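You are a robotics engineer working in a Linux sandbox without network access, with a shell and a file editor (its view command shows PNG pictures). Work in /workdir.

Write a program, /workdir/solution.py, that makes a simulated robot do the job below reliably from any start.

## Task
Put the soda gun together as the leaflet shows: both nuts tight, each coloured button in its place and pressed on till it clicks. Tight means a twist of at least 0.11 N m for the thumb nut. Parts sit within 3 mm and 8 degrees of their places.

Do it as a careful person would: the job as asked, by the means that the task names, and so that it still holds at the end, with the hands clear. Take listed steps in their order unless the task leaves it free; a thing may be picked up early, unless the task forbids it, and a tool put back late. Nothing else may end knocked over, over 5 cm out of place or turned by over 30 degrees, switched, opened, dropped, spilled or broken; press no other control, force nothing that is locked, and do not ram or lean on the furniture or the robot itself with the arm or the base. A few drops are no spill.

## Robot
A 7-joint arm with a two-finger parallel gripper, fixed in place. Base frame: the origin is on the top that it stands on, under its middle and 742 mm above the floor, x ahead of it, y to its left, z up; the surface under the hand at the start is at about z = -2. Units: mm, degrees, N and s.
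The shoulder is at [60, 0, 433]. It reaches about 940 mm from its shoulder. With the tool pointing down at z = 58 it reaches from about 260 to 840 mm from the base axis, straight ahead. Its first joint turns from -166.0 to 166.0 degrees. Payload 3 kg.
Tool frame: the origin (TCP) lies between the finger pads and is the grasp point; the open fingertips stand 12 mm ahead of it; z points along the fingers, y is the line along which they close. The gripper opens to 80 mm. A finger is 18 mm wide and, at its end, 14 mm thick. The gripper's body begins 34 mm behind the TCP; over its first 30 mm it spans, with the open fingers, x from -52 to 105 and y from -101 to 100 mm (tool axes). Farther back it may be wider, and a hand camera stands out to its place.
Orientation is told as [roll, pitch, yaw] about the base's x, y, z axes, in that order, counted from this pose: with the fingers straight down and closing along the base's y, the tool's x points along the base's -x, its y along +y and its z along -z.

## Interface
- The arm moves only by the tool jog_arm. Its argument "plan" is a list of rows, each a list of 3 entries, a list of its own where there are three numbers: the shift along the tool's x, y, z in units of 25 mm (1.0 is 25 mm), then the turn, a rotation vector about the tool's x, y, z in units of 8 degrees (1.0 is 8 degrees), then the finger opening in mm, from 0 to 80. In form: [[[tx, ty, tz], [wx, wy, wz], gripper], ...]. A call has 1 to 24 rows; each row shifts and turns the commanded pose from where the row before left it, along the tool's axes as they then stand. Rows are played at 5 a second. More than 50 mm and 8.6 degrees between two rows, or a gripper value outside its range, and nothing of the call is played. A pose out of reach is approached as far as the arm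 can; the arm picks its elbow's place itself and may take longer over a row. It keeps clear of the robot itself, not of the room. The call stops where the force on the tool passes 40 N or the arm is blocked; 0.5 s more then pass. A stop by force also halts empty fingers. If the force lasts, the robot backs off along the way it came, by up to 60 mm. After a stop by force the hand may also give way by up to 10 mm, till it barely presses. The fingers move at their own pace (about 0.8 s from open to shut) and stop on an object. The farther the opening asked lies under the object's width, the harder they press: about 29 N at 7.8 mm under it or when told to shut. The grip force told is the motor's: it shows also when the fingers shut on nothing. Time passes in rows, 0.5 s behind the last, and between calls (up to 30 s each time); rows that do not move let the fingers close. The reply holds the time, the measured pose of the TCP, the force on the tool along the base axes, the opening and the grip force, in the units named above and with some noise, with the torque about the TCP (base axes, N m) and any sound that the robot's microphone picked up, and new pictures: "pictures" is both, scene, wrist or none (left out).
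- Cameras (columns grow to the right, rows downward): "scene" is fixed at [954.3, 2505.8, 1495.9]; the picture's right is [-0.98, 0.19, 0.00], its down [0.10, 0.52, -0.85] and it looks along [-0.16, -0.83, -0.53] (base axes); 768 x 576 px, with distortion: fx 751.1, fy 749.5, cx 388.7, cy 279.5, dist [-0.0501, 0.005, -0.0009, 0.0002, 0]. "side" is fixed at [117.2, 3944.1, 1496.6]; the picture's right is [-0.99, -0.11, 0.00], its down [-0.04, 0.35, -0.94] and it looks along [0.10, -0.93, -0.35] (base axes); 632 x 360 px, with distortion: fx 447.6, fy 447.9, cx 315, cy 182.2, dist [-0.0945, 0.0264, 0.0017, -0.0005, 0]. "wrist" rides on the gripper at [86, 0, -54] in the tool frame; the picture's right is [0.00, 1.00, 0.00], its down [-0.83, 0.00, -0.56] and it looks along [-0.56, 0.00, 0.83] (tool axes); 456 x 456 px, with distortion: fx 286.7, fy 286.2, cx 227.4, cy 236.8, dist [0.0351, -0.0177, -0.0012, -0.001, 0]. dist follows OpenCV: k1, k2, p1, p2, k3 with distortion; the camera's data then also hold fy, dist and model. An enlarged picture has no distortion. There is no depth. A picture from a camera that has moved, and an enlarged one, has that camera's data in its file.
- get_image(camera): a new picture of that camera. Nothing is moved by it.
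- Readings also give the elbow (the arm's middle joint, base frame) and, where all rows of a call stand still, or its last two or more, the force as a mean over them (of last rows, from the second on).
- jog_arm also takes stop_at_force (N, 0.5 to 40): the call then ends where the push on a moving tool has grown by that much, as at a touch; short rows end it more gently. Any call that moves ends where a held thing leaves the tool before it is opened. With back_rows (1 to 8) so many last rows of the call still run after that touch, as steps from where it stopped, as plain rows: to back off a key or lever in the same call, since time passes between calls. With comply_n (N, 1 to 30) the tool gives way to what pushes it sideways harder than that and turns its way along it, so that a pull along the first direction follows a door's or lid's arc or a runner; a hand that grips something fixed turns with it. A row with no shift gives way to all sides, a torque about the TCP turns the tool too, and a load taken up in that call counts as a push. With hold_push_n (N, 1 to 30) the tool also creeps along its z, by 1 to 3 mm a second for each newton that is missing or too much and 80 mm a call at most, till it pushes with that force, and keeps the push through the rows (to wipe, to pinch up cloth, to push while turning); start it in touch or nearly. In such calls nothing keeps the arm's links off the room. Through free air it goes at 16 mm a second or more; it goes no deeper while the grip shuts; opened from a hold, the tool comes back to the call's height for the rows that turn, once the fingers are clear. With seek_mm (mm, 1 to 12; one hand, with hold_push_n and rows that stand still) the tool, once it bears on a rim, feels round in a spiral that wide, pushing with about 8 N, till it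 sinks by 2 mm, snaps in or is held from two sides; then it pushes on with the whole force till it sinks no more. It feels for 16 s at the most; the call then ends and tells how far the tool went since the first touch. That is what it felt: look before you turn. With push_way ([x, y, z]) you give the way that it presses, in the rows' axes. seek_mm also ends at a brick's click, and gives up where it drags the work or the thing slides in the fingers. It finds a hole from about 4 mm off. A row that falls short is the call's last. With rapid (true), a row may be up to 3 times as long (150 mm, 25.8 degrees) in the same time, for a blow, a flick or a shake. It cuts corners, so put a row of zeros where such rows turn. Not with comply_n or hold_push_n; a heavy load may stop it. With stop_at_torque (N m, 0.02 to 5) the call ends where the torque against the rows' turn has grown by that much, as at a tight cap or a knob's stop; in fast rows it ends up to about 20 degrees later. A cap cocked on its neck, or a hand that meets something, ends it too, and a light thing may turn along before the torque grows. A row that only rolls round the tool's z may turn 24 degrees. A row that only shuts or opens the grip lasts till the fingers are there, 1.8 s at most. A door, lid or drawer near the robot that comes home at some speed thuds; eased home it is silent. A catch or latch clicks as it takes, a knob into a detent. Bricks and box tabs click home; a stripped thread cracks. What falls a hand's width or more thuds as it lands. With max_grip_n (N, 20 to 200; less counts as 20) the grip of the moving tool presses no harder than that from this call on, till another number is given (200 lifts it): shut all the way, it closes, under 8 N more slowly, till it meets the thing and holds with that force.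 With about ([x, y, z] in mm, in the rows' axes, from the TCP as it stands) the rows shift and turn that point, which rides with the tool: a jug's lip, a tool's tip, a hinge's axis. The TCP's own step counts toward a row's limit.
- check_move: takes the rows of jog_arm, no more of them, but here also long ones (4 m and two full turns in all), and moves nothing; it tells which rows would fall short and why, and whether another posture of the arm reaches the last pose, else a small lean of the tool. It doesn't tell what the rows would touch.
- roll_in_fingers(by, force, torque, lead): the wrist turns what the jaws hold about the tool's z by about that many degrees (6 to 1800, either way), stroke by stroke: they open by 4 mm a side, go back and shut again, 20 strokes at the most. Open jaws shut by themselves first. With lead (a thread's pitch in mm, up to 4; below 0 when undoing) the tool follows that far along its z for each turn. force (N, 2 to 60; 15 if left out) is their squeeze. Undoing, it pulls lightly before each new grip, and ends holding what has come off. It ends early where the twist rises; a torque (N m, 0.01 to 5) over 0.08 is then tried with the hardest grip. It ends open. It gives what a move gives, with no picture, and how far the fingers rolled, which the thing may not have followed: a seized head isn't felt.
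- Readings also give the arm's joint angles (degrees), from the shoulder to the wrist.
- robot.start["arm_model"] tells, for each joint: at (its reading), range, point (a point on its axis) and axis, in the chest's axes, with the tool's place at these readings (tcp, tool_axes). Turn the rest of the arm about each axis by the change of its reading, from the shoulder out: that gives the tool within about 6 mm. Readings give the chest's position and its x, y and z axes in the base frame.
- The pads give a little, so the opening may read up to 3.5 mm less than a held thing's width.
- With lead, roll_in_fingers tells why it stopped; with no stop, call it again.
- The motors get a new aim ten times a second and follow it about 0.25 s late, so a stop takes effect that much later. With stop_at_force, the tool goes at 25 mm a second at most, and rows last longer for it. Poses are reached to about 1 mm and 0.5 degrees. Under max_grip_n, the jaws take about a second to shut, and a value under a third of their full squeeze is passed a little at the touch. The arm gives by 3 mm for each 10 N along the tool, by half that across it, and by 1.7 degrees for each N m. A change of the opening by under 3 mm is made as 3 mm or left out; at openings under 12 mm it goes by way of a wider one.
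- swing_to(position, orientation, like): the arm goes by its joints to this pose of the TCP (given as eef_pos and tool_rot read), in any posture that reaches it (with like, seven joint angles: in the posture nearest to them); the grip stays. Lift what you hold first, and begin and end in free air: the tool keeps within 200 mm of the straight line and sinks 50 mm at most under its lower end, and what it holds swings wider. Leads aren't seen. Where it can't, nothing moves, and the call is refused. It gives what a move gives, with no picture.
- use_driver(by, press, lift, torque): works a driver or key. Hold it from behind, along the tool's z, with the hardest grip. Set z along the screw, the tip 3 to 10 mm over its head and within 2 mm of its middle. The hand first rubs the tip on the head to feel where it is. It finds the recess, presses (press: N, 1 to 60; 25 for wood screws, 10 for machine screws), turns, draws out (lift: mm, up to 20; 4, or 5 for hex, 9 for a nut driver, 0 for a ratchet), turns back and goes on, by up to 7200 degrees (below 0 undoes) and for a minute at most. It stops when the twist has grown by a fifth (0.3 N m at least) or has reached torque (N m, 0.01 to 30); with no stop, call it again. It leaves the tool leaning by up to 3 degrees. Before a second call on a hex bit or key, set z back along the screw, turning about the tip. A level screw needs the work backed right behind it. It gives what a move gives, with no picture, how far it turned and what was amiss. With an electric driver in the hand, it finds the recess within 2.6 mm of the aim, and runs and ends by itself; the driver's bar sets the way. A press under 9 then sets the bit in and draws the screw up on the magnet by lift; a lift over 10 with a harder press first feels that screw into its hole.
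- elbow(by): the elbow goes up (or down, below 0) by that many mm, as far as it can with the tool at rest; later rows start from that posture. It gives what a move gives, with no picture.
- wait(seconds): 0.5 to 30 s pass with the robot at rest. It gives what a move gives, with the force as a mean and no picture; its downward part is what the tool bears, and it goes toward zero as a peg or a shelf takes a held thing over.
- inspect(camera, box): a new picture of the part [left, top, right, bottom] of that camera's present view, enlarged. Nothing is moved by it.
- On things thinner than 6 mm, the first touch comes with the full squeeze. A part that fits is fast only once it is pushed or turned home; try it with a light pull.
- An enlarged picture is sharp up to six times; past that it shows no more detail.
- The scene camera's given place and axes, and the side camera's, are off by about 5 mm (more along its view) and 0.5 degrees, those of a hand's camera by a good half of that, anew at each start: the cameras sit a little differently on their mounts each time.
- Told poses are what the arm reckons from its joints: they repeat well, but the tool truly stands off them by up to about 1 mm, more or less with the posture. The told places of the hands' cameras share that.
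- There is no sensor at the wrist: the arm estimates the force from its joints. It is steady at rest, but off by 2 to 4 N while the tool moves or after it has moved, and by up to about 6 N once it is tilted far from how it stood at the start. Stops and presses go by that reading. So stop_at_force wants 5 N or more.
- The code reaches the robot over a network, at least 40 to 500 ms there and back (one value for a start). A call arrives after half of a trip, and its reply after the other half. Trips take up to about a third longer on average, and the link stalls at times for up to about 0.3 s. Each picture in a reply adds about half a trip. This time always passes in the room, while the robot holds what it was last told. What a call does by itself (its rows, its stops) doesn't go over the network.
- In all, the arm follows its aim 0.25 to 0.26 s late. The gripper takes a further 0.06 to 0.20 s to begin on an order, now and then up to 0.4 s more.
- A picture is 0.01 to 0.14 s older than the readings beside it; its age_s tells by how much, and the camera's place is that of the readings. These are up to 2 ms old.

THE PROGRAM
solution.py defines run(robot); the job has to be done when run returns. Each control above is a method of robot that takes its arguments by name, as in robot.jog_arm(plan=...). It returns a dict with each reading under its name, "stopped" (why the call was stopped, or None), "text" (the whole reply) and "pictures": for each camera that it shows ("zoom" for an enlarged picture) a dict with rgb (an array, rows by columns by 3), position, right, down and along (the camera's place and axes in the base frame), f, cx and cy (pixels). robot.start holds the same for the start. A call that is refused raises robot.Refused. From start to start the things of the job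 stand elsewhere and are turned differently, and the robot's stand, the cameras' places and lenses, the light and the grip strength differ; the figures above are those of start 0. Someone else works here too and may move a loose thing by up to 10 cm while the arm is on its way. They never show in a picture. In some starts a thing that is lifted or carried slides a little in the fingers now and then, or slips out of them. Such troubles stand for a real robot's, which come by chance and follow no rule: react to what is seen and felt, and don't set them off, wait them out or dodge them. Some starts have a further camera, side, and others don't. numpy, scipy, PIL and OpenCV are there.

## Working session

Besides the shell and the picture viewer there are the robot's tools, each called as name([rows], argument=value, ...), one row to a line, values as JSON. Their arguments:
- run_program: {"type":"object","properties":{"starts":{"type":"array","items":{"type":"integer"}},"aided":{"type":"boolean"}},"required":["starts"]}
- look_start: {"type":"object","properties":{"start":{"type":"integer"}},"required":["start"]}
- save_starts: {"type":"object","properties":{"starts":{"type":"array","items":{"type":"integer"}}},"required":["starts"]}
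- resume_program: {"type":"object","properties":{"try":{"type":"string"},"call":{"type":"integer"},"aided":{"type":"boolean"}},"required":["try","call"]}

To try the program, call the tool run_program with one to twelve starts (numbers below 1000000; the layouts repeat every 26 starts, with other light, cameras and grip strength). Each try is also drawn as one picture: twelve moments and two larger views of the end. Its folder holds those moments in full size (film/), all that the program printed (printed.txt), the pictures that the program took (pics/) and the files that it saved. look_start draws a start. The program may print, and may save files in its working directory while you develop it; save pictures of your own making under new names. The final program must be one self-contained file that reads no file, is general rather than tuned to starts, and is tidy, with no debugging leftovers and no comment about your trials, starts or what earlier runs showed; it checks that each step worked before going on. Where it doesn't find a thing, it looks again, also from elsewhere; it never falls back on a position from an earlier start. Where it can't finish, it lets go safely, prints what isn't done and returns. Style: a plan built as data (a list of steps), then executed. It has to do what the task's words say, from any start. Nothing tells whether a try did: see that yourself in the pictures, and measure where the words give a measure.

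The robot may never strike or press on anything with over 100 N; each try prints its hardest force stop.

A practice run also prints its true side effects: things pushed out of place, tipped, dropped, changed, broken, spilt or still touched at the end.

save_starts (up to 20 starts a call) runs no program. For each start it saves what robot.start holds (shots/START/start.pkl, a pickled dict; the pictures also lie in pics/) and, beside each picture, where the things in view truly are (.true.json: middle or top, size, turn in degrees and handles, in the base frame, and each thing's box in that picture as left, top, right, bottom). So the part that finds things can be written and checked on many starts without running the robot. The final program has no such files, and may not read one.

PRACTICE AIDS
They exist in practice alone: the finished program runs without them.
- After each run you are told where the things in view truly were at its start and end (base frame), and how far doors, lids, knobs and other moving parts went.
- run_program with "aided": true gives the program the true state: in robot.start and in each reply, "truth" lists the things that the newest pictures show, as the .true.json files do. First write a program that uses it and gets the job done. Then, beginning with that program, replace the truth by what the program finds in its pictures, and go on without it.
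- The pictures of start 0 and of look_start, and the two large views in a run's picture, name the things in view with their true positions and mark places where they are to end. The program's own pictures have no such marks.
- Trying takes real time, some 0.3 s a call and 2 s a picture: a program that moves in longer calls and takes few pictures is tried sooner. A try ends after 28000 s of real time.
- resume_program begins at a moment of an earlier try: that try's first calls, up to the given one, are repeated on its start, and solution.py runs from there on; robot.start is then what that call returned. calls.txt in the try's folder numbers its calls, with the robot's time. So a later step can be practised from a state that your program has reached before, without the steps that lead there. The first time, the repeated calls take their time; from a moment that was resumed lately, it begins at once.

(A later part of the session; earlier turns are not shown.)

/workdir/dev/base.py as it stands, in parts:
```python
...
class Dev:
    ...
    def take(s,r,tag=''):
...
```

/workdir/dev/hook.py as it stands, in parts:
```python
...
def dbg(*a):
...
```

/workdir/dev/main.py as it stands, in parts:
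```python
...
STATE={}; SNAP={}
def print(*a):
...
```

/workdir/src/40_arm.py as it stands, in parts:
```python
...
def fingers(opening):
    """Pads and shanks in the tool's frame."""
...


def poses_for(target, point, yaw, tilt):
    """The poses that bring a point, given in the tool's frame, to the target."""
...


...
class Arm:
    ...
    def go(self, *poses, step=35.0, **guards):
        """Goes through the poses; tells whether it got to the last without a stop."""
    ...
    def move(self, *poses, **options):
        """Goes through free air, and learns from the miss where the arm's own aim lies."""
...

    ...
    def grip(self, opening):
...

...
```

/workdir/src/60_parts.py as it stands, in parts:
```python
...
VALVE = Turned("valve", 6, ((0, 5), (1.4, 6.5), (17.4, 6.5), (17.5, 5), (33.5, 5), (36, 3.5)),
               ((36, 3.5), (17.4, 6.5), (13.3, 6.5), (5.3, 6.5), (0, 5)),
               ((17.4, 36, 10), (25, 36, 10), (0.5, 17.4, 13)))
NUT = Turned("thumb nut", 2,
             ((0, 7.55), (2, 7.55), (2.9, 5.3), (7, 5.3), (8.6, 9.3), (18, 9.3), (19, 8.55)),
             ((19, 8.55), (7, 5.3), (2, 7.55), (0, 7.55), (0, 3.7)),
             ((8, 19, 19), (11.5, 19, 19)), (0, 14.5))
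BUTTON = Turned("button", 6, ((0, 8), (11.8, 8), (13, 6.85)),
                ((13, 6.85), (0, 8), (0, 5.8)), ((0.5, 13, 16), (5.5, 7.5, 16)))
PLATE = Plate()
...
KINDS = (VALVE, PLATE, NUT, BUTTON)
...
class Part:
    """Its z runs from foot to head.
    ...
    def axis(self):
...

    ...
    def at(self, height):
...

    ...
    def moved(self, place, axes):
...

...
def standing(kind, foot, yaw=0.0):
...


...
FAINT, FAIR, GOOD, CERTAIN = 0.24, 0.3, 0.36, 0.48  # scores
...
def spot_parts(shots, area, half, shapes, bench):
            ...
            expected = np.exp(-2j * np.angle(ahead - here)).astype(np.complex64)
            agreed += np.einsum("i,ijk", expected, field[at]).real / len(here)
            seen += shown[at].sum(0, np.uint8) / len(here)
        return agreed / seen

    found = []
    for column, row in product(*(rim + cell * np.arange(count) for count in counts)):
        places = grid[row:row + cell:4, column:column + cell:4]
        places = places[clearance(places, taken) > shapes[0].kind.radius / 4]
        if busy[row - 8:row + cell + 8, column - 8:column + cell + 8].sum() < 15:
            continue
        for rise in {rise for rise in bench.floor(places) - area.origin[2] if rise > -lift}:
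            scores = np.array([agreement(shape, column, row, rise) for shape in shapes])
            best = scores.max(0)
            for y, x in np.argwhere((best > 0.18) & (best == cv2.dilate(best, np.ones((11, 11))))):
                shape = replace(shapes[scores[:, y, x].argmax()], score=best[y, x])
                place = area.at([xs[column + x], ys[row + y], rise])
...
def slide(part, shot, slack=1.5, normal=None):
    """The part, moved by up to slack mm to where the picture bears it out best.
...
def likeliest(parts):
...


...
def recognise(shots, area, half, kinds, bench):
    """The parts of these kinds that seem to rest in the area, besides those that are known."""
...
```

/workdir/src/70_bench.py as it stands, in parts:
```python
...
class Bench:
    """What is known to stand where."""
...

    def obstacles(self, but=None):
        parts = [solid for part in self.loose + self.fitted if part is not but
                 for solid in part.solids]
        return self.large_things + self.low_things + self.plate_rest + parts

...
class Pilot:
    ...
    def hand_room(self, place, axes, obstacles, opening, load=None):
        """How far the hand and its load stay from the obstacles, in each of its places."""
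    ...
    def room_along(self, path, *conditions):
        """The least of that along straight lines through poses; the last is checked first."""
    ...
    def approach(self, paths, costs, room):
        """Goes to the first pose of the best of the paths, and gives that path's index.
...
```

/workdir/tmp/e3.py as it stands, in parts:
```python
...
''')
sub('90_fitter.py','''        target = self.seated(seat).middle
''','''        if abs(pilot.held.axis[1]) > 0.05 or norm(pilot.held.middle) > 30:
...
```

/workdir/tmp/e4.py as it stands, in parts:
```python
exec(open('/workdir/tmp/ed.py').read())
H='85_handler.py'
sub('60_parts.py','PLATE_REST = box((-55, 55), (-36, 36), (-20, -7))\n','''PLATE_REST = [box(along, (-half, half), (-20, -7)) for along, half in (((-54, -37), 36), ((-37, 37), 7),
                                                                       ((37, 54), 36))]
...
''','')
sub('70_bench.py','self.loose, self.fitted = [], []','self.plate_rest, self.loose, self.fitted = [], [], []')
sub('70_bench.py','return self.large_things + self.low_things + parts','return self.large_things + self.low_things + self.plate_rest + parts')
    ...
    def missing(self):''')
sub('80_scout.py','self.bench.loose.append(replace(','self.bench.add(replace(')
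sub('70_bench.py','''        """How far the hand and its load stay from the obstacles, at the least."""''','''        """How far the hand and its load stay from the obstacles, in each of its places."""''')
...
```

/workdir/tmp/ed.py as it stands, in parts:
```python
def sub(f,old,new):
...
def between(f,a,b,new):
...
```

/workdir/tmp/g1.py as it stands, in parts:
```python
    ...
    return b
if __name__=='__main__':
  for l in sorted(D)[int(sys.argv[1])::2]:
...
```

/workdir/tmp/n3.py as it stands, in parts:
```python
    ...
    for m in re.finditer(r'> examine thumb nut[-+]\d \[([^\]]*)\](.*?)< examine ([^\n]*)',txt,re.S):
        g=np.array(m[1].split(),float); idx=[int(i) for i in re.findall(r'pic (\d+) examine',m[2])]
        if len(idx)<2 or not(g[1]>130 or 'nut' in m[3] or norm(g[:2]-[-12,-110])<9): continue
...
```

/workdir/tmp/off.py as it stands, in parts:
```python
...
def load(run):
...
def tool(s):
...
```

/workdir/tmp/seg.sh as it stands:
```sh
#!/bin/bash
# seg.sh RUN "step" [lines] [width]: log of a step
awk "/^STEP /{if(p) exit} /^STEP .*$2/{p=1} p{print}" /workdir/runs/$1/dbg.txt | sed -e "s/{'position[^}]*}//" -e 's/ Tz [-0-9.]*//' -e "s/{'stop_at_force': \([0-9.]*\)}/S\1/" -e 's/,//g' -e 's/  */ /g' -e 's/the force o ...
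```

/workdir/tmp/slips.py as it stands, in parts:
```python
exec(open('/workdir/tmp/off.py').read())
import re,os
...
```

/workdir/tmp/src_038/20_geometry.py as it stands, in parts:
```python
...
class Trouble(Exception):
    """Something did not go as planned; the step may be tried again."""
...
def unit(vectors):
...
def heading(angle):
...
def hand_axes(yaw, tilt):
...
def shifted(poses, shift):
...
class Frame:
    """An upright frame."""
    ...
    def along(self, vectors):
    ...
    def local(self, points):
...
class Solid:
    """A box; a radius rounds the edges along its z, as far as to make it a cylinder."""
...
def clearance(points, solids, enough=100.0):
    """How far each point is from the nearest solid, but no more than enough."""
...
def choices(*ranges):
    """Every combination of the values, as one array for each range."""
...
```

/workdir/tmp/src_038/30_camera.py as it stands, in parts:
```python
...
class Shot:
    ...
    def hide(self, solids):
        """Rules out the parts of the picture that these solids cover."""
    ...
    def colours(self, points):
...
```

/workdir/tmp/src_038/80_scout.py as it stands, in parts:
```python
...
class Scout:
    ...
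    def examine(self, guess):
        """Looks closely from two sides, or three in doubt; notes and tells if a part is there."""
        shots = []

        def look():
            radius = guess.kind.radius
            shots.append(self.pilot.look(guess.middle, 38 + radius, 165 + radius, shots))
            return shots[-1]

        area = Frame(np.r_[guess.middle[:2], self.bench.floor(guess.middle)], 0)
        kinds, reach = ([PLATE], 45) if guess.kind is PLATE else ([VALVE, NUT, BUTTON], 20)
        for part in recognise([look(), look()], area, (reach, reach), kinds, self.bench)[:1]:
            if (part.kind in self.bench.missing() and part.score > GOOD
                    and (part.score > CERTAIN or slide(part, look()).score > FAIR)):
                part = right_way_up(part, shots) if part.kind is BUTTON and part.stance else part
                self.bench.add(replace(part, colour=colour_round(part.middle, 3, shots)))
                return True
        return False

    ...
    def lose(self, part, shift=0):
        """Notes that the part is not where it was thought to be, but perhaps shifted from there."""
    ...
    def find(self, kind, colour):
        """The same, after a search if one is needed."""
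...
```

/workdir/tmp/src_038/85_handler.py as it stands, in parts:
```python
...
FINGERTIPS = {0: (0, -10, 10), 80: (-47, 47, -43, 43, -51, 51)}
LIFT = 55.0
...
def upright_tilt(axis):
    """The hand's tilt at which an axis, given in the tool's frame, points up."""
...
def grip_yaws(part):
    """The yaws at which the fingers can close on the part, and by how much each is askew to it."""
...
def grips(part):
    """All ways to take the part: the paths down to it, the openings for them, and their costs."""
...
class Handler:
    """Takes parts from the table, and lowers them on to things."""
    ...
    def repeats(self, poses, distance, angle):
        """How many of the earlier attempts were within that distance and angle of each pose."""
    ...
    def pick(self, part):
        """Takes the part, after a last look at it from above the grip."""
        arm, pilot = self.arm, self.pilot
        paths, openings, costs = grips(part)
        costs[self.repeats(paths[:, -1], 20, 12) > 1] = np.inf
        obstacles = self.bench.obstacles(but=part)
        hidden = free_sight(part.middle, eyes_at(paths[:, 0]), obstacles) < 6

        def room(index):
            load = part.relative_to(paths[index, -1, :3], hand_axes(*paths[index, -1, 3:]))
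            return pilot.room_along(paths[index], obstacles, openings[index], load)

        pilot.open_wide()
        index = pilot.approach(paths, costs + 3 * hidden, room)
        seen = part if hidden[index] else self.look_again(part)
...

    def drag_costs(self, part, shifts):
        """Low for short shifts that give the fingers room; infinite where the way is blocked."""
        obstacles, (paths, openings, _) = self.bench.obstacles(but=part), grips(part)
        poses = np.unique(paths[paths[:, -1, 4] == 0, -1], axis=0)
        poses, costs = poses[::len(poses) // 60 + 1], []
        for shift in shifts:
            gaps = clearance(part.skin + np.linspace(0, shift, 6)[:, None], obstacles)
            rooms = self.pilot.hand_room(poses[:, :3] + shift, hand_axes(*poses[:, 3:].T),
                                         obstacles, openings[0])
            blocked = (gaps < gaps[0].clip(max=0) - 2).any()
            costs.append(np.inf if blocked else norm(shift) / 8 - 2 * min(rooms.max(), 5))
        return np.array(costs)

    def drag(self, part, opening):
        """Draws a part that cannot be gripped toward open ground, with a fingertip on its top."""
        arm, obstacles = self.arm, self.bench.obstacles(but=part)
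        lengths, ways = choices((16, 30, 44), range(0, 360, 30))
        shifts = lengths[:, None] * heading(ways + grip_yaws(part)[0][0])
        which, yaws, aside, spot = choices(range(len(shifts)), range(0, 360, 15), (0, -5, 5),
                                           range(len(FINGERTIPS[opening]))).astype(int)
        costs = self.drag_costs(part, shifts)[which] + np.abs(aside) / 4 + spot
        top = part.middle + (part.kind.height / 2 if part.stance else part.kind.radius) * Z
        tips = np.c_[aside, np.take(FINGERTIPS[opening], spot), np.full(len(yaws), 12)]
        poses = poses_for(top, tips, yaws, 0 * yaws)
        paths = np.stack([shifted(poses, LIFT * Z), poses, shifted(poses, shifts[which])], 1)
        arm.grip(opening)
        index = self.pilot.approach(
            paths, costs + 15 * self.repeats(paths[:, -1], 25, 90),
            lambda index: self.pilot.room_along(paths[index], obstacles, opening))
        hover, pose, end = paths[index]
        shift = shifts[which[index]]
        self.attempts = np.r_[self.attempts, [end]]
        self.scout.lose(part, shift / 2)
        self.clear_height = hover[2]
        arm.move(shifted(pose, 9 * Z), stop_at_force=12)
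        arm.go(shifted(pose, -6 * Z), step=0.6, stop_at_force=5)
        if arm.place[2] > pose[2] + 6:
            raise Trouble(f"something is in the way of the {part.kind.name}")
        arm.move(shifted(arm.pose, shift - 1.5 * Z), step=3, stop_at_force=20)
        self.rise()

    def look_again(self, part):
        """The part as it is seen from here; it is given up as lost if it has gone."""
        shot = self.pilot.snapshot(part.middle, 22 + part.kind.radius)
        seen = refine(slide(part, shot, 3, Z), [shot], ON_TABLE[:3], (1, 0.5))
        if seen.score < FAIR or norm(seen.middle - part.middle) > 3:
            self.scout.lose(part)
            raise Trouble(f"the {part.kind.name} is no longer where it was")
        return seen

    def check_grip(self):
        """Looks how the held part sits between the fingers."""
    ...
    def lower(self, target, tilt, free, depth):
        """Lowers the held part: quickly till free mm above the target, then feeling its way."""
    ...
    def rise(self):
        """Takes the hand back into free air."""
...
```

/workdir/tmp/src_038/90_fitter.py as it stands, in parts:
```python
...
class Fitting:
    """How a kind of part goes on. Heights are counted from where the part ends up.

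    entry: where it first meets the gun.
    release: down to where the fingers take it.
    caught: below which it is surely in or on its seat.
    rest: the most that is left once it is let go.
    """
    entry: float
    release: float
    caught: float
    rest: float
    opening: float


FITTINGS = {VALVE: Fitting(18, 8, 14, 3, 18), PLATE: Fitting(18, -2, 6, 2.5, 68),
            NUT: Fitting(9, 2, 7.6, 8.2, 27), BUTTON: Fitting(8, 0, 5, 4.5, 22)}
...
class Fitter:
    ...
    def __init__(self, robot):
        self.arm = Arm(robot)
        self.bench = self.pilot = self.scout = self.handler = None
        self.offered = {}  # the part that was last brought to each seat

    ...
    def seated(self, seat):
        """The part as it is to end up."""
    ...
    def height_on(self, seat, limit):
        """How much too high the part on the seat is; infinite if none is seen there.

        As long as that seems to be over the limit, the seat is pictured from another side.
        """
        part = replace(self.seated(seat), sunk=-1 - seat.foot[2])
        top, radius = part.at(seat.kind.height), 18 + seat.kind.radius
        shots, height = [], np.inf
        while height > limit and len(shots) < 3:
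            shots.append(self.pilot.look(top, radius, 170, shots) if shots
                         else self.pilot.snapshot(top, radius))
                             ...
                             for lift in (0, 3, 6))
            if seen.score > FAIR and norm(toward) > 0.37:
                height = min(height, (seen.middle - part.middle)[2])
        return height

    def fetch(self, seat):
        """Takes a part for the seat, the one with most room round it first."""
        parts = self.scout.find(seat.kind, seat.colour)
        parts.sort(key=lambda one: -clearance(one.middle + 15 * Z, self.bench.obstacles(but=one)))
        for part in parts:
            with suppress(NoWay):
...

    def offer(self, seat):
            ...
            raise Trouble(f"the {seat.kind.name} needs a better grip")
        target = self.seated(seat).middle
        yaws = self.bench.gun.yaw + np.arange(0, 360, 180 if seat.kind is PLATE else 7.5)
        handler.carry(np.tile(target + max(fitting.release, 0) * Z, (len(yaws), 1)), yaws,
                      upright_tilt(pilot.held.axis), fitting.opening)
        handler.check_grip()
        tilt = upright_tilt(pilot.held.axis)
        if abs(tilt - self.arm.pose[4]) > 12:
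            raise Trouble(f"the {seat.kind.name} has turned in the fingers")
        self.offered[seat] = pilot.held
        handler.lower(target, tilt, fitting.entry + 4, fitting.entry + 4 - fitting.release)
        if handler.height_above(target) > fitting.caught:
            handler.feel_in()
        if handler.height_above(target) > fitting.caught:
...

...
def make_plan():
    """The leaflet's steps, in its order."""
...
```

View /workdir/tmp/a.png

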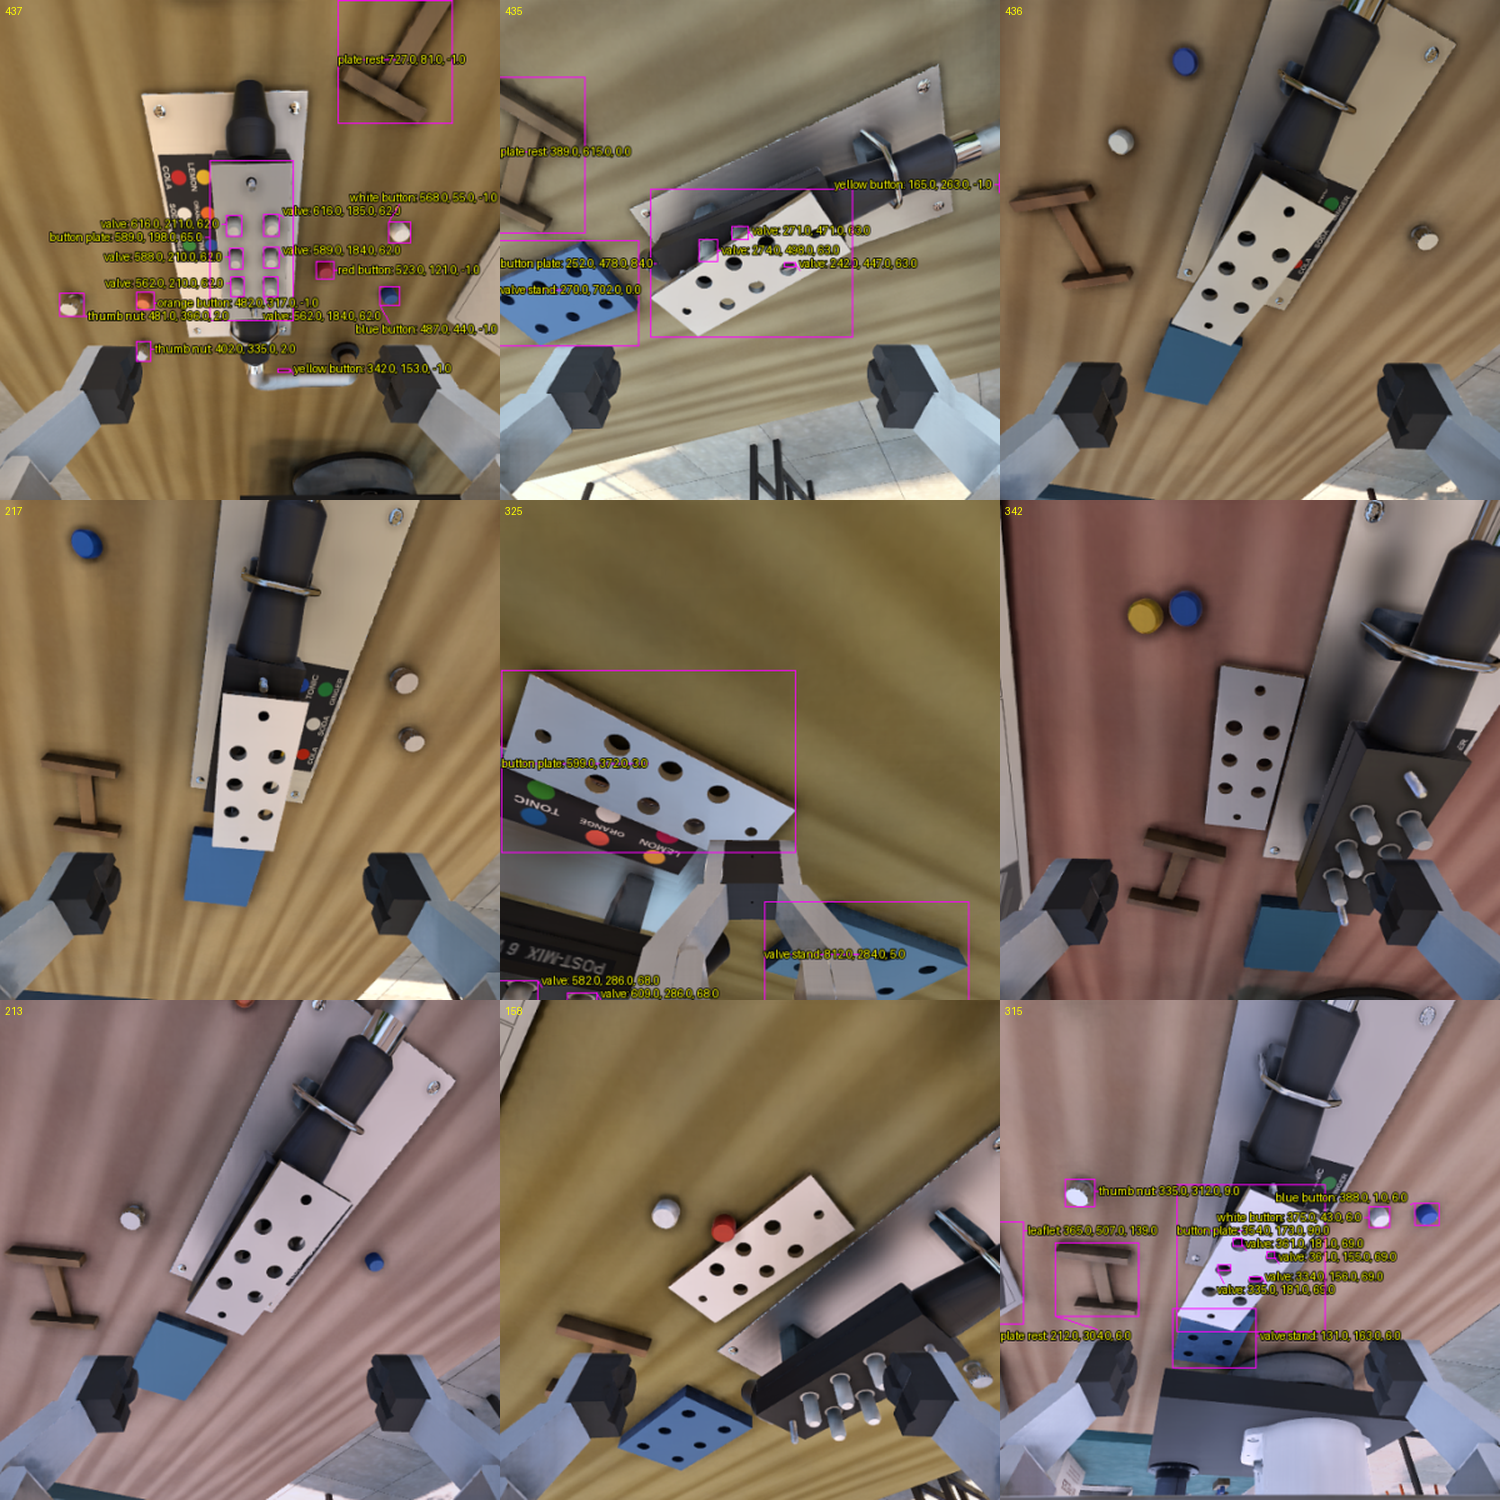

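```bash
cd /workdir && bash tmp/seg.sh 040_start325 "button plate" 400 170 | grep -A16 "> drag" | head -44; echo; bash tmp/seg.sh 040_start434 "button plate" 400 170 | grep -A22 "> drag" | head -30; echo;  bash tmp/seg.sh 040_start437 "button plate" 70 150 | cut -c1-150 | awk 'NR>8' | grep -v pic | cut -c1-70,100-
```

```text
> drag button plate+1 [ 14.9 87.7 -64.5] s0.74 
 #447 634.6 jog2 g0 [621.1 320.5 146.6] [-0.1 -0.2 119.9] F [-1.2 -0.4 -0.9] w 0.0 20.7 q [29 40 0 103 0 35 -90]
 #448 641.3 swing_to [596.8 361.8 74.3] [-0.2 -0.1 -89.9] F [0.0 0.0 0.0] w 0.0 21.0 q [58 55 -26 97 37 36 101]
 #449 check every row is in reach
 #450 643.9 jog2 g0 S12 [597.1 361.2 28.3] [-0.2 -0.1 -89.8] F [-1.5 0.3 0.3] w 0.0 20.2 q [56 61 -23 93 38 33 100]
 #451 648.5 jog24 g0 S5 [597.5 361.4 19.8] [-0.1 -0.2 -89.8] F [0.0 0.2 1.1] w 0.0 20.0 q [56 62 -23 92 38 33 101] stopped in row 20: FORCE; the commanded pose now lies o
 #452 652.2 jog15 g0 S20 [598.0 404.9 17.7] [0.3 0.1 -89.9] F [1.9 -0.6 -1.3] w 0.0 20.5 q [57 65 -23 85 37 36 106]
 #453 654.0 jog6 g0 [598.1 404.6 73.7] [0.3 0.1 -89.9] F [-1.3 0.6 -0.7] w 0.0 20.4 q [59 58 -25 91 35 38 106]
PRINT put on the button plate: the button plate had to be drawn clear first
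> recover
 #454 655.0 jog2 g0 [598.3 404.6 73.7] [0.3 0.1 -89.9] F [-1.4 0.6 -0.6] w 0.0 20.4 q [59 58 -25 91 35 38 106]
> examine button plate+1 [ 16. 109.7 -60. ] s1.00
 #455 656.9 jog2 g80 [598.3 404.6 73.6] [0.3 0.1 -90.3] F [-1.6 0.8 -0.8] w 80.0 0.0 q [59 58 -25 91 35 38 107]
 #456 658.6 swing_to [556.6 407.7 152.1] [-0.1 0.0 -30.0] F [0.2 0.2 -1.1] w 80.0 0.1 q [39 39 0 105 0 35 69]
 #458 pic 93 examine
 #459 663.0 swing_to [573.8 342.1 151.2] [0.1 -0.2 60.0] F [-0.5 0.3 0.0] w 80.0 0.2 q [32 36 1 111 -1 32 -25]
 #461 pic 94 examine
--
> drag button plate+1 [ 15.6 90.8 -65.3] s0.71 
 #462 672.8 jog2 g0 [573.8 342.1 151.1] [0.1 -0.1 59.9] F [-0.5 0.3 0.0] w 0.0 20.4 q [32 36 1 111 -1 32 -25]
 #463 677.8 swing_to [603.9 374.6 73.9] [-0.1 0.0 -60.0] F [-1.1 -2.1 0.5] w 0.0 20.4 q [35 51 0 96 1 32 93]
 #464 check every row is in reach
 #465 680.4 jog2 g0 S12 [603.6 374.1 27.4] [-0.1 0.1 -60.0] F [0.4 -1.1 0.8] w 0.0 20.6 q [35 58 0 92 1 29 93]
 #466 684.6 jog24 g0 S5 [603.9 374.1 19.4] [-0.1 0.0 -60.0] F [-0.7 -0.4 2.7] w 0.0 20.8 q [35 59 0 91 1 29 93] stopped in row 18: FORCE; the commanded pose now lies on t
 #467 688.2 jog15 g0 S20 [627.5 410.3 17.9] [0.3 0.1 -60.0] F [-0.6 -0.6 -0.2] w 0.0 20.1 q [36 65 -1 79 1 35 94]
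 #468 690.0 jog6 g0 [627.4 410.0 73.3] [0.0 0.1 -59.9] F [0.3 0.1 -2.3] w 0.0 20.5 q [36 57 -1 84 1 37 94]
PRINT put on the button plate: the button plate had to be drawn clear first
> recover
 #469 691.1 jog2 g0 [627.5 409.9 73.5] [0.0 0.1 -59.9] F [0.0 -0.7 -1.8] w 0.0 20.9 q [36 57 -1 84 1 38 94]
> examine button plate+1 [ 27.7 109.2 -60. ] s1.00
 #470 692.7 jog2 g80 [627.5 409.8 73.3] [0.0 0.1 -59.9] F [0.0 -0.7 -1.8] w 79.5 0.1 q [36 57 -1 84 1 38 94]
 #471 694.2 swing_to [568.6 407.5 151.9] [0.3 0.1 -30.1] F [-1.2 1.1 0.2] w 79.5 0.0 q [38 40 0 102 0 36 68]
 #473 pic 95 examine
 #474 698.6 swing_to [586.0 341.6 151.8] [0.1 -0.1 60.0] F [0.0 0.9 -1.7] w 79.5 0.1 q [32 37 0 108 0 33 -26]
 #476 pic 96 examine
--
> drag button plate+1 [ 16.5 93.2 -65.3] s0.73 
 #477 707.8 jog2 g0 [585.9 341.7 151.6] [0.1 -0.1 59.9] F [0.1 0.9 -1.7] w 0.0 20.8 q [32 37 0 108 0 33 -26]
 #478 711.9 swing_to [587.2 366.2 73.8] [-0.1 0.0 -60.0] F [-0.4 -0.9 -0.5] w 0.0 20.4 q [35 49 0 101 1 29 93]
 #479 check every row is in reach
 #480 714.5 jog2 g0 S12 [587.1 366.0 27.6] [-0.1 0.0 -59.9] F [0.6 -1.0 1.6] w 0.0 20.1 q [35 56 0 97 1 26 93]
 #481 719.0 jog24 g0 S5 [587.8 366.6 19.8] [-0.2 0.0 -59.9] F [-1.8 -0.6 0.2] w 0.0 20.3 q [35 57 0 96 1 26 93] stopped in row 19: FORCE; the commanded pose now lies on t
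 #482 722.6 jog15 g0 S20 [566.4 405.0 18.4] [0.3 0.0 -59.9] F [-0.8 -1.5 0.7] w 0.0 20.9 q [39 58 -1 95 2 26 97]
 #483 724.5 jog6 g0 [566.3 404.6 73.1] [0.3 0.0 -59.9] F [-1.3 0.2 -1.3] w 0.0 20.4 q [40 50 -1 99 2 29 97]

> drag button plate+1 [ 22.6 -87.3 -67.2] s0.77 
 #480 749.0 jog2 g0 [565.7 80.5 141.8] [-0.2 0.2 89.9] F [-0.5 0.4 0.7] w 0.0 26.7 q [8 26 0 133 -1 20 -80]
 #481 751.4 swing_to [568.9 123.8 69.8] [0.1 -0.2 135.1] F [0.2 0.9 -0.9] w 0.0 26.7 q [12 38 0 127 -1 14 -120]
 #482 check every row is in reach
 #483 754.3 jog2 g0 S12 [568.7 124.4 23.3] [0.2 -0.2 134.9] F [-1.3 -1.0 0.7] w 0.0 26.7 q [12 46 0 123 -2 10 -119]
 #484 759.4 jog24 g0 S5 [568.7 124.2 14.7] [-0.2 0.2 134.9] F [-1.5 -0.6 -0.3] w 0.0 26.3 q [12 47 0 122 -2 9 -118] stopped in row 21: FORCE; the commanded pose now lies 
 #485 763.1 jog15 g0 S20 [595.5 159.1 14.5] [0.0 0.1 134.9] F [-1.6 -1.7 4.9] w 0.0 26.9 q [15 50 0 115 -2 14 -116]
 #486 765.0 jog6 g0 [595.0 159.3 68.4] [0.1 0.0 134.9] F [-1.1 0.1 -1.7] w 0.0 26.8 q [14 41 1 120 -3 18 -115]
PRINT put on the button plate: the button plate had to be drawn clear first
> recover
 #487 766.2 jog2 g0 [594.9 159.4 68.3] [0.1 0.0 134.9] F [-0.8 0.7 -1.3] w 0.0 26.5 q [14 41 1 120 -3 18 -115]
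> examine button plate+1 [ 44.6 -86.1 -60. ] s1.00
 #488 768.2 jog2 g80 [594.9 159.3 68.2] [0.1 0.0 134.9] F [-0.8 0.7 -1.4] w 80.1 0.1 q [14 41 1 120 -3 18 -115]
 #489 769.5 swing_to [612.1 111.5 149.5] [0.0 0.0 134.9] F [-0.1 1.2 -1.2] w 80.1 0.0 q [9 30 1 123 -2 26 -122]
 #491 pic 93 examine
 #492 774.2 swing_to [544.8 111.1 149.5] [-0.1 0.1 45.0] F [0.2 -1.2 -0.7] w 80.1 0.0 q [12 23 0 136 -1 19 -31]
 #494 pic 94 examine
< examine button plate+1 [ 55.9 -85.1 -67.1] s0.76 [184. 199. 201.]
> pick button plate+1 [ 55.9 -85.1 -67.1] s0.76
 #495 785.6 swing_to [620.2 199.7 67.5] [0.1 38.1 52.1] F [-1.6 -1.3 -3.0] w 80.1 0.1 q [26 61 -2 76 -15 77 -19]
 #496 check every row is in reach
> look_again button plate+1 [ 55.9 -85.1 -67.1] s0.76
 #498 pic 95 look_again

 #433 644.8 jog2 g70 [726.7 80.9 74.2] [0.0 -0.1 -24.5] F [-0.7 -0.9 -0 33 31]
 #434 647.7 jog2 g70 S12 [726.8 80.9 22.7] [0.0 -0.1 -24.5] F [0.1 -1.88 0 30 31]
 #435 649.0 jog3 g70 S12 [726.4 81.0 18.5] [0.0 0.0 -24.5] F [-0.1 -0.8 0 30 31]
 #436 650.6 jog2 g0 [726.7 81.1 18.9] [0.0 -0.1 -24.5] F [-0.2 -0.3 0. 30 31]
 #437 652.6 jog6 g0 [727.0 80.7 74.0] [0.0 -0.1 -24.5] F [0.6 -0.3 -1. 33 31]
 #438 653.7 swing_to [727.4 80.8 93.1] [0.0 0.0 -24.5] F [1.3 -0.8 -1. 34 31]
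 #439 654.7 swing_to [726.9 80.8 111.8] [0.0 0.0 -24.5] F [-0.1 -0.9 - 0 36 31]
 #440 656.2 swing_to [711.2 101.0 115.1] [0.0 -0.1 -20.9] F [1.3 -1.0  0 34 30] heard: thud stopped: the held thing left 
PRINT put on the button plate: the held thing left the tool; the comma one
> recover
 #441 657.4 jog2 g0 [711.1 101.0 114.9] [0.0 -0.1 -20.9] F [1.3 -1.0 -0 34 30]
> examine button plate+1 [120.8 -99.2 -60. ] s1.00
 #442 659.4 jog2 g80 [711.1 101.0 114.9] [0.0 -0.1 -20.9] F [1.3 -1.0  0 34 30]
 #443 660.8 swing_to [665.2 112.8 145.2] [0.0 0.0 -14.7] F [-0.1 -0.1 11 0 31 25]
 #446 665.6 swing_to [698.6 54.6 144.7] [0.1 -0.1 74.9] F [-1.6 -0.6 - 0 34 -69]
< examine button plate+1 [120. -99. -53.3] s0.84 [178. 171. 154.]
 #449 674.1 swing_to [710.5 100.8 74.1] [0.2 0.0 159.4] F [0.0 -1.0 -03 31 -148]
 #450 check every row is in reach
> look_again button plate+1 [120. -99. -53.3] s0.84
< look_again button plate+1 [119.8 -98.8 -53.3] s0.80
 #453 677.4 jog2 g70 [710.3 100.9 74.0] [0.2 0.0 159.4] F [-0.1 -1.0 --3 31 -148]
 #454 680.3 jog2 g70 S12 [709.9 100.7 22.4] [0.2 0.0 159.4] F [0.4 -0.92 -3 28 -148]
 #455 681.6 jog3 g70 S12 [710.6 101.2 18.3] [0.2 0.0 159.4] F [-1.6 -0 91 -3 28 -148]
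 #456 683.2 jog2 g0 [710.5 101.6 18.3] [-0.2 -0.2 158.9] F [-0.6 -0.5 1 -3 28 -148]
 #457 685.2 jog6 g0 [710.4 101.1 74.5] [-0.1 -0.2 158.9] F [1.6 -1.5 - -2 31 -148]
 #458 686.3 swing_to [710.8 101.4 93.2] [-0.1 -0.2 158.9] F [-0.5 -0.897 -4 33 -147]
 #459 687.3 swing_to [710.0 100.7 111.9] [-0.1 -0.2 158.9] F [-0.7 -1. 99 -4 34 -147]
 #460 688.4 swing_to [692.6 120.9 115.4] [-0.2 -0.1 162.5] F [0.2 -2.0103 -5 32 -148]
 #461 689.5 swing_to [673.4 138.9 118.3] [0.0 0.0 166.4] F [-0.4 -0.6 07 -3 31 -151]
 #462 690.6 swing_to [654.2 156.0 121.2] [0.1 -0.3 170.4] F [-0.7 -0.2 110 -2 29 -153]
 #463 691.6 swing_to [633.0 171.5 123.8] [0.0 -0.3 173.9] F [1.0 -0.7 114 -1 28 -156]
 #464 692.7 swing_to [611.3 185.4 126.9] [-0.1 -0.2 177.4] F [0.7 -1.7 118 -1 26 -158]
 #465 693.8 swing_to [589.4 197.4 129.9] [0.3 -0.1 -178.9] F [1.2 -0.3122 0 24 -160]
 #466 check every row is in reach
 #467 694.6 jog1 g0 S12 [589.4 197.7 130.0] [-0.2 -0.2 -179.0] F [0.8 3 0 122 0 24 -161] stopped in row 1: the held thing
PRINT put on the button plate: stopped in row 1: the held thing left ts now the measured one
> recover
 #468 695.8 jog2 g0 [589.4 197.7 130.0] [-0.2 -0.2 -179.0] F [0.8 -0.8122 0 24 -161]
> examine button plate+1 [ 0.4 -0. 10. ] s1.00
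 #469 697.8 jog2 g80 [589.4 197.7 129.9] [-0.2 -0.2 -179.0] F [0.8 -0. 122 0 24 -161]
 #470 699.1 swing_to [637.1 197.6 215.1] [-0.1 -0.2 -179.8] F [0.6 0.2114 0 38 -161]
 #473 703.4 swing_to [601.1 151.3 214.7] [-0.2 0.1 105.1] F [1.2 -0.7 25 0 33 -89]
< examine NOTHING
> sweep 
 #476 710.2 swing_to [441.2 283.0 236.7] [0.1 -10.0 -30.0] F [0.7 -1.5144 -19 25 84]
 #479 715.2 swing_to [556.6 171.7 236.2] [-2.1 0.7 36.9] F [-0.8 -0.7 132 -3 33 -14]
 #480 718.4 swing_to [633.1 32.8 236.6] [-0.1 -10.0 105.3] F [0.2 -0.5120 10 41 -112]
< sweep 
> sweep 
 #483 748.1 swing_to [427.6 -52.9 370.0] [0.1 0.1 150.0] F [0.3 -0.5 -155 -1 51 -156]
 #486 753.1 swing_to [435.4 -32.6 280.1] [-0.1 10.1 74.9] F [0.2 0.1 - 158 -11 37 -67]
```

```bash
cd /workdir && python3 - <<'E'
exec(open('tmp/ed.py').read())
sub('60_parts.py','places = places[clearance(places, taken) > shapes[0].kind.radius / 4]','places = places[clearance(places, taken) > min(shapes[0].kind.radius / 4, lift - 2)]')
sub('70_bench.py','''    def obstacles(self, but=None):
        parts = [solid for part in self.loose + self.fitted if part is not but
''','''    def obstacles(self, but=()):
        parts = [solid for part in self.loose + self.fitted if part not in but
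''')
sub('90_fitter.py','''        parts = self.scout.find(seat.kind, seat.colour)
        parts.sort(key=lambda one: -clearance(one.middle + 15 * Z, self.bench.obstacles(but=one)))
''','''        bench, parts = self.bench, self.scout.find(seat.kind, seat.colour)
        parts.sort(key=lambda one: -clearance(one.middle + 15 * Z, bench.obstacles(but=[one])))
''')
sub('90_fitter.py','''        handler.check_grip()
        tilt = upright_tilt(pilot.held.axis)
''','''        self.offered[seat] = pilot.held
        handler.check_grip()
        tilt = upright_tilt(pilot.held.axis)
''')
sub('90_fitter.py','''        self.offered[seat] = pilot.held
        handler.lower(''','''        handler.lower(''')
sub('85_handler.py','''        obstacles = self.bench.obstacles(but=part)
''','''        obstacles = self.bench.obstacles(but=[part])
''')
between('85_handler.py','    def drag_costs','    def look_again','''    def drag_costs(self, part, shifts):
        """Low for short shifts that give the fingers room and push no other part along."""
        bench, (paths, openings, _) = self.bench, grips(part)
        obstacles, fixtures = bench.obstacles(but=[part]), bench.obstacles(but=bench.loose)
        poses = np.unique(paths[paths[:, -1, 4] == 0, -1], axis=0)
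        poses = poses[::len(poses) // 60 + 1]

        def meets(solids, shift):
            gaps = clearance(part.skin + np.linspace(0, shift, 6)[:, None], solids)
            return (gaps < gaps[0].clip(max=0) - 2).any()

        def cost(shift):
            rooms = self.pilot.hand_room(poses[:, :3] + shift, hand_axes(*poses[:, 3:].T),
                                         obstacles, openings[0])
            return norm(shift) / 8 - 2 * min(rooms.max(), 5) + 25 * meets(obstacles, shift)

        return np.array([np.inf if meets(fixtures, shift) else cost(shift) for shift in shifts])

    def drag(self, part, opening):
        """Draws a part that cannot be gripped toward open ground, with a fingertip on its top."""
        arm, obstacles = self.arm, self.bench.obstacles(but=[part])
        scale = 2.5 if part.kind is PLATE else 1
        lengths, ways = choices((16, 30, 44), range(0, 360, 30))
        shifts = scale * lengths[:, None] * heading(ways + grip_yaws(part)[0][0])
        which, yaws, aside, spot = choices(range(len(shifts)), range(0, 360, 15), (0, -5, 5),
                                           range(len(FINGERTIPS[opening]))).astype(int)
        costs = self.drag_costs(part, shifts)[which] + np.abs(aside) / 4 + spot
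        top = part.middle + (part.kind.height / 2 if part.stance else part.kind.radius) * Z
        tips = np.c_[scale * aside, np.take(FINGERTIPS[opening], spot), np.full(len(yaws), 12)]
        poses = poses_for(top, tips, yaws, 0 * yaws)
        paths = np.stack([shifted(poses, LIFT * Z), poses, shifted(poses, shifts[which])], 1)
        arm.grip(opening)
        index = self.pilot.approach(
            paths, costs + 15 * self.repeats(paths[:, -1], 25, 90),
            lambda index: self.pilot.room_along(paths[index], obstacles, opening))
        hover, pose, end = paths[index]
        shift = shifts[which[index]]
        self.attempts = np.r_[self.attempts, [end]]
        self.scout.lose(part, shift / 2)
        self.clear_height = hover[2]
        arm.move(shifted(pose, 9 * Z), stop_at_force=12)
        arm.go(shifted(pose, -6 * Z), step=0.6, stop_at_force=5)
        if arm.place[2] > pose[2] + 6:
            raise Trouble(f"something is in the way of the {part.kind.name}")
        arm.move(shifted(arm.pose, shift - 1.5 * scale * Z), step=3, stop_at_force=20)
        self.rise()

''')
E
awk 'length>100' src/*.py; grep -n "but=" src/*.py dev/*.py | cut -c1-140
cat > tmp/p1.py <<'E'
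exec(open('/workdir/tmp/off.py').read())
def unpack(d): return Part(**dict(d,kind={k.name:k for k in KINDS}[d['kind']]))
def bench_of(ex,step):
    R=[v for v in ex['snap'].values() if step in v['step']][0]
    b=Bench(Frame(*R['gun'])); b.furniture=[Solid(**s) for s in R['fur']]; b.low_things=[Solid(**s) for s in R['low']]
    b.plate_rest=[Solid(**s) for s in R['rest']]; b.loose=[unpack(p) for p in R['loose']]; b.fitted=[unpack(p) for p in R['fitted']]
    return b
if __name__=='__main__':
  for n in sys.argv[1:]:
    S,ex,gun=load('040_start'+n); b=bench_of(ex,'button plate'); b.loose=[p for p in b.loose if p.kind is not PLATE]
    txt=open('runs/040_start%s/dbg.txt'%n).read(); txt=txt[txt.index('STEP put on the button plate'):]; txt=txt[:txt.index('NOTHING')]
    import re
    ids=[int(x) for x in re.findall(r'pic (\d+) examine',txt)][-2:]
    shots=[S[i] for i in ids]
    for s in shots: s.hide([f.moved(*tool(s)) for f in fingers(82)])
    t=time.time(); r=recognise(shots,Frame(gun.origin,0),(45,45),[PLATE],b)
    print(n,ids,'%.1fs'%(time.time()-t),[(gun.local(p.middle).round(1),round(float(p.score),2),p.axis.round(2)) for p in r[:2]])
E
(python3 tmp/p1.py 437 435 436 342 > tmp/o0.txt & python3 tmp/p1.py 217 213 315 325 > tmp/o1.txt; wait); cat tmp/o0.txt tmp/o1.txt
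```

```text
src/70_bench.py:56:    def obstacles(self, but=()):
src/85_handler.py:90:        obstacles = self.bench.obstacles(but=[part])
src/85_handler.py:122:        obstacles, fixtures = bench.obstacles(but=[part]), bench.obstacles(but=bench.loose)
src/85_handler.py:139:        arm, obstacles = self.arm, self.bench.obstacles(but=[part])
src/90_fitter.py:76:        parts.sort(key=lambda one: -clearance(one.middle + 15 * Z, bench.obstacles(but=[one])))
437 [90, 91] 2.9s [(array([0.5, 0.6, 2.3]), 0.45, array([ 0., -0.,  1.])), (array([0.5, 0.6, 2.3]), 0.45, array([ 0., -0.,  1.]))]
435 [98, 99] 3.1s [(array([ 4.9,  7. , 20.7]), 0.77, array([ 0., -0.,  1.])), (array([-21.4,   1.2,  20.7]), 0.41, array([ 0., -0.,  1.]))]
436 [86, 87] 3.3s [(array([ 5.2, -3.5, 20.7]), 0.8, array([ 0., -0.,  1.])), (array([32. , -7.2, 20.8]), 0.43, array([-0., -0.,  1.]))]
342 [86, 87] 2.8s [(array([-0.1, -0.2, 11.7]), 0.27, array([ 0.04, -0.  ,  1.  ]))]
217 [87, 88] 3.9s [(array([13.3,  6.8, 20.8]), 0.79, array([ 0., -0.,  1.])), (array([40.2,  8.8, 20.8]), 0.41, array([ 0., -0.,  1.]))]
213 [86, 87] 3.3s [(array([-8.8,  0.8, 20.7]), 0.76, array([-0.,  0.,  1.])), (array([18.3, -0.1, 20.5]), 0.4, array([-0.,  0.,  1.]))]
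315 [103, 104] 3.2s [(array([ 7.4, -5.3, 20.5]), 0.75, array([-0., -0.,  1.])), (array([-19.1,  -0.3,  20.7]), 0.38, array([-0.01,  0.  ,  1.  ]))]
325 [87, 88] 2.9s [(array([ 0.2, -0.2, 10.7]), 0.32, array([-0.07,  0.02,  1.  ])), (array([ 0. , -0.5,  9.7]), 0.29, array([-0.01,  0.2 ,  0.98]))]
```

```bash
cd /workdir && cat > tmp/p2.py <<'E'
__name__='x'
exec(open('/workdir/tmp/p1.py').read())
import re
seats=[]
for st in make_plan():
    if st.arguments and st.arguments[0] not in seats: seats.append(st.arguments[0])
def hon(seat,gun,s):
    part=replace(standing(seat.kind,gun.at(seat.foot),gun.yaw),sunk=-1-seat.foot[2]); top=part.at(seat.kind.height)
    toward=unit(s.eye-top)*[1,1,0]
    seen=likeliest(slide(part.moved(l*Z,np.eye(3)),s,2,toward) for l in (0,3,6))
    return '%.2f/%.0f'%(seen.score,(seen.middle-part.middle)[2]) if norm(toward)>0.37 else '-'
for n in sys.argv[1:]:
    S,ex,gun=load('040_start'+n)
    txt=open('runs/040_start%s/dbg.txt'%n).read(); txt=txt[txt.index('STEP put on the button plate'):]; txt=txt[:txt.index('NOTHING')]
    ids=[int(x) for x in re.findall(r'pic (\d+) examine',txt)][-2:]
    for i in ids:
        s=S[i]; s.hide([f.moved(*tool(s)) for f in fingers(82)])
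        shade=s.colours(gun.at([[x,0,3] for x in (-44,-14,14,44)])).mean()
        print(n,'plate',hon(seats[6],gun,s),'shade %.0f'%shade,'nut',*[hon(x,gun,s) for x in seats[7:9]],'button',*[hon(x,gun,s) for x in seats[9:]])
    for i in (4,6):
        s=S[i]; s.hide([f.moved(*tool(s)) for f in fingers(82)])
        print(n,'   empty bores',*[hon(x,gun,s) for x in seats[:6]])
    r=recognise([S[4],S[6]],Frame(gun.origin,0),(20,20),[PLATE],Bench(gun))
    print(n,'   gun as plate',[(gun.local(p.middle).round(1),round(float(p.score),2)) for p in r[:2]])
E
(python3 tmp/p2.py 437 342 325 > tmp/o0.txt & python3 tmp/p2.py 431 434 158 > tmp/o1.txt; wait); cat tmp/o0.txt tmp/o1.txt; for k in "valve" "button plate" "put on thumb" "put on the [a-z]* button c"; do echo $k; for r in runs/03[4-6]_*; do awk -v k="$k" '/^STEP/{on=($0~k)} on&&/^< height_on/{print $4}' $r/dbg.txt; done | sort | awk '{a[NR]=$1}END{print NR,a[1],a[2],a[3],a[5],a[int(NR/10)],a[int(NR/2)],a[NR]}'; done
```

```text
437 plate 0.39/-2 shade 153 nut 0.09/9 0.08/1 button 0.16/-3 0.16/-2 0.15/-2 0.18/-3 0.16/-2 0.19/-2
437 plate 0.50/-0 shade 148 nut 0.14/5 0.10/3 button 0.13/-0 0.16/0 0.16/-4 0.12/-1 0.10/-0 0.15/-0
437    empty bores - - - - - -
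437    empty bores 0.22/1 0.24/1 0.22/1 0.23/1 0.23/1 0.27/1
437    gun as plate []
342 plate 0.28/10 shade 53 nut 0.09/-2 0.07/7 button 0.17/-3 0.16/-3 0.18/-4 0.12/7 0.15/-4 0.18/-3
342 plate 0.27/10 shade 59 nut 0.14/-1 0.12/-1 button 0.09/-3 0.14/0 0.08/-4 0.22/-4 0.19/-3 0.17/-3
342    empty bores 0.30/1 0.26/0 0.26/0 0.25/1 0.27/1 0.27/1
342    empty bores 0.26/1 0.29/1 0.32/0 0.25/0 0.25/1 0.27/1
342    gun as plate []
325 plate 0.38/10 shade 37 nut 0.12/-2 0.08/4 button 0.14/-3 0.15/-1 0.21/-1 0.11/-2 0.17/9 0.17/-3
325 plate 0.24/6 shade 44 nut 0.14/0 0.12/-1 button 0.20/-4 0.20/-4 0.19/-4 0.13/-4 0.05/-3 0.11/4
325    empty bores 0.24/0 0.27/1 0.22/0 0.31/1 0.27/0 0.29/0
325    empty bores 0.28/0 0.29/-0 0.25/0 0.24/0 0.29/1 0.26/1
325    gun as plate []
431 plate 0.37/10 shade 46 nut 0.07/-3 0.05/-2 button 0.12/-1 0.19/-4 0.17/-2 0.16/-2 0.22/-4 0.21/-5
431 plate 0.30/9 shade 45 nut 0.13/-1 0.11/-2 button 0.16/7 0.14/-1 0.14/-4 0.06/-2 0.13/-3 0.12/1
431    empty bores 0.31/1 0.30/1 0.31/1 0.26/0 0.26/0 0.26/1
431    empty bores 0.26/1 0.26/0 0.27/-0 0.26/0 0.22/1 0.23/0
431    gun as plate []
434 plate 0.35/10 shade 55 nut 0.14/-0 - button 0.13/-0 0.18/-4 0.22/-5 0.15/-1 0.20/-4 0.21/-4
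434 plate 0.27/9 shade 52 nut 0.14/-2 0.12/-0 button 0.13/-4 0.13/-3 0.14/-3 0.03/-0 0.10/-3 0.12/-2
434    empty bores 0.28/1 0.27/1 0.25/1 0.26/0 0.24/1 0.27/0
434    empty bores 0.26/0 0.28/0 0.28/0 0.26/1 0.25/1 0.26/0
434    gun as plate []
158 plate 0.23/9 shade 55 nut 0.07/-2 0.12/4 button 0.13/-3 0.14/8 0.18/-4 0.13/-2 0.11/-0 0.12/-1
158 plate 0.30/9 shade 56 nut 0.10/2 0.08/8 button 0.15/-4 0.11/4 0.13/-3 0.16/-4 0.15/-1 0.10/0
158    empty bores 0.30/0 0.29/1 0.26/1 0.24/0 0.23/0 0.25/0
158    empty bores 0.27/0 0.29/0 0.27/0 0.25/0 0.23/0 0.22/0
158    gun as plate []
valve
142 s0.54 s0.55 s0.56 s0.58 s0.60 s0.66 s0.76
button plate
22 s0.36 s0.39 s0.39 s0.40 s0.39 s0.44 s0.59
put on thumb
43 s0.36 s0.37 s0.37 s0.39 s0.38 s0.46 s0.57
put on the dev pics runs shots solution.py src start0 tmp button c
126 s0.41 s0.44 s0.46 s0.47 s0.50 s0.61 s0.74
```

```bash
cd /workdir && python3 - <<'E'
exec(open('tmp/ed.py').read())
sub('90_fitter.py','''    rest: the most that is left once it is let go.
''','''    rest: the most that is left once it is let go.
    score: above which the pictures show it on its seat, and not the bare seat.
''')
sub('90_fitter.py','''    rest: float
    opening: float
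''','''    rest: float
    opening: float
    score: float = FAIR
''')
sub('90_fitter.py','VALVE: Fitting(18, 8, 14, 3, 18),','VALVE: Fitting(18, 8, 14, 3, 18, 0.43),')
sub('90_fitter.py','if seen.score > FAIR and norm(toward) > 0.37:','if seen.score > FITTINGS[seat.kind].score and norm(toward) > 0.37:')
sub('90_fitter.py','''        self.offered[seat] = pilot.held
        handler.check_grip()
''','''        handler.check_grip()
''')
sub('90_fitter.py','''        target = self.seated(seat).middle
        yaws''','''        self.offered[seat] = pilot.held
        target = self.seated(seat).middle
        yaws''')
sub('90_fitter.py','# the part that was last brought to each seat','# the part that was last carried toward each seat')
sub('80_scout.py','''        kinds, reach = ([PLATE], 45) if guess.kind is PLATE else ([VALVE, NUT, BUTTON], 20)
''','''        kinds, reach, least = (([PLATE], 45, CERTAIN) if guess.kind is PLATE
                               else ([VALVE, NUT, BUTTON], 20, GOOD))
''')
sub('80_scout.py','and part.score > GOOD','and part.score > least')
E
awk 'length>100' src/*.py
grep -h "^< examine button plate" runs/0[234]*/dbg.txt | grep -o "s0\.[0-9]*" | sort | uniq -c | head -8 | tr '\n' ' '
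cat > tmp/drop2.py <<'E'

import random
_hcarry=Handler.carry
def hcarry(s,*a,**k):
    r=_hcarry(s,*a,**k)
    R=STATE.setdefault('rng',random.Random(int(abs(s.arm.mount[0])*1e6)))
    which=STATE.setdefault('which',{6,R.choice([0,1,2,3,4,5,7,7,8,8,9,10,11,12,13,14])})
    n=len(s.bench.fitted)
    if n in which and norm(r-s.bench.gun.origin)<75:
        which.remove(n)
        to=R.uniform(3,30)*heading(R.uniform(0,360))
        s.arm.move(np.r_[s.arm.place+to,s.arm.pose[3]+R.uniform(-7,7),s.arm.pose[4]],step=10,stop_at_force=12)
        dbg('INJECT drop at',s.arm.place,to); s.arm.grip(min(s.arm.width+6,80)); s.arm.grip(0)
        raise Trouble('injected drop')
    return r
Handler.carry=hcarry
E
python3 tmp/build.py tries=8 extra=tmp/drop2.py
```

```text
      1 s0.41       1 s0.42       1 s0.43       1 s0.49       1 s0.65       1 s0.68       1 s0.69       3 s0.70 
```

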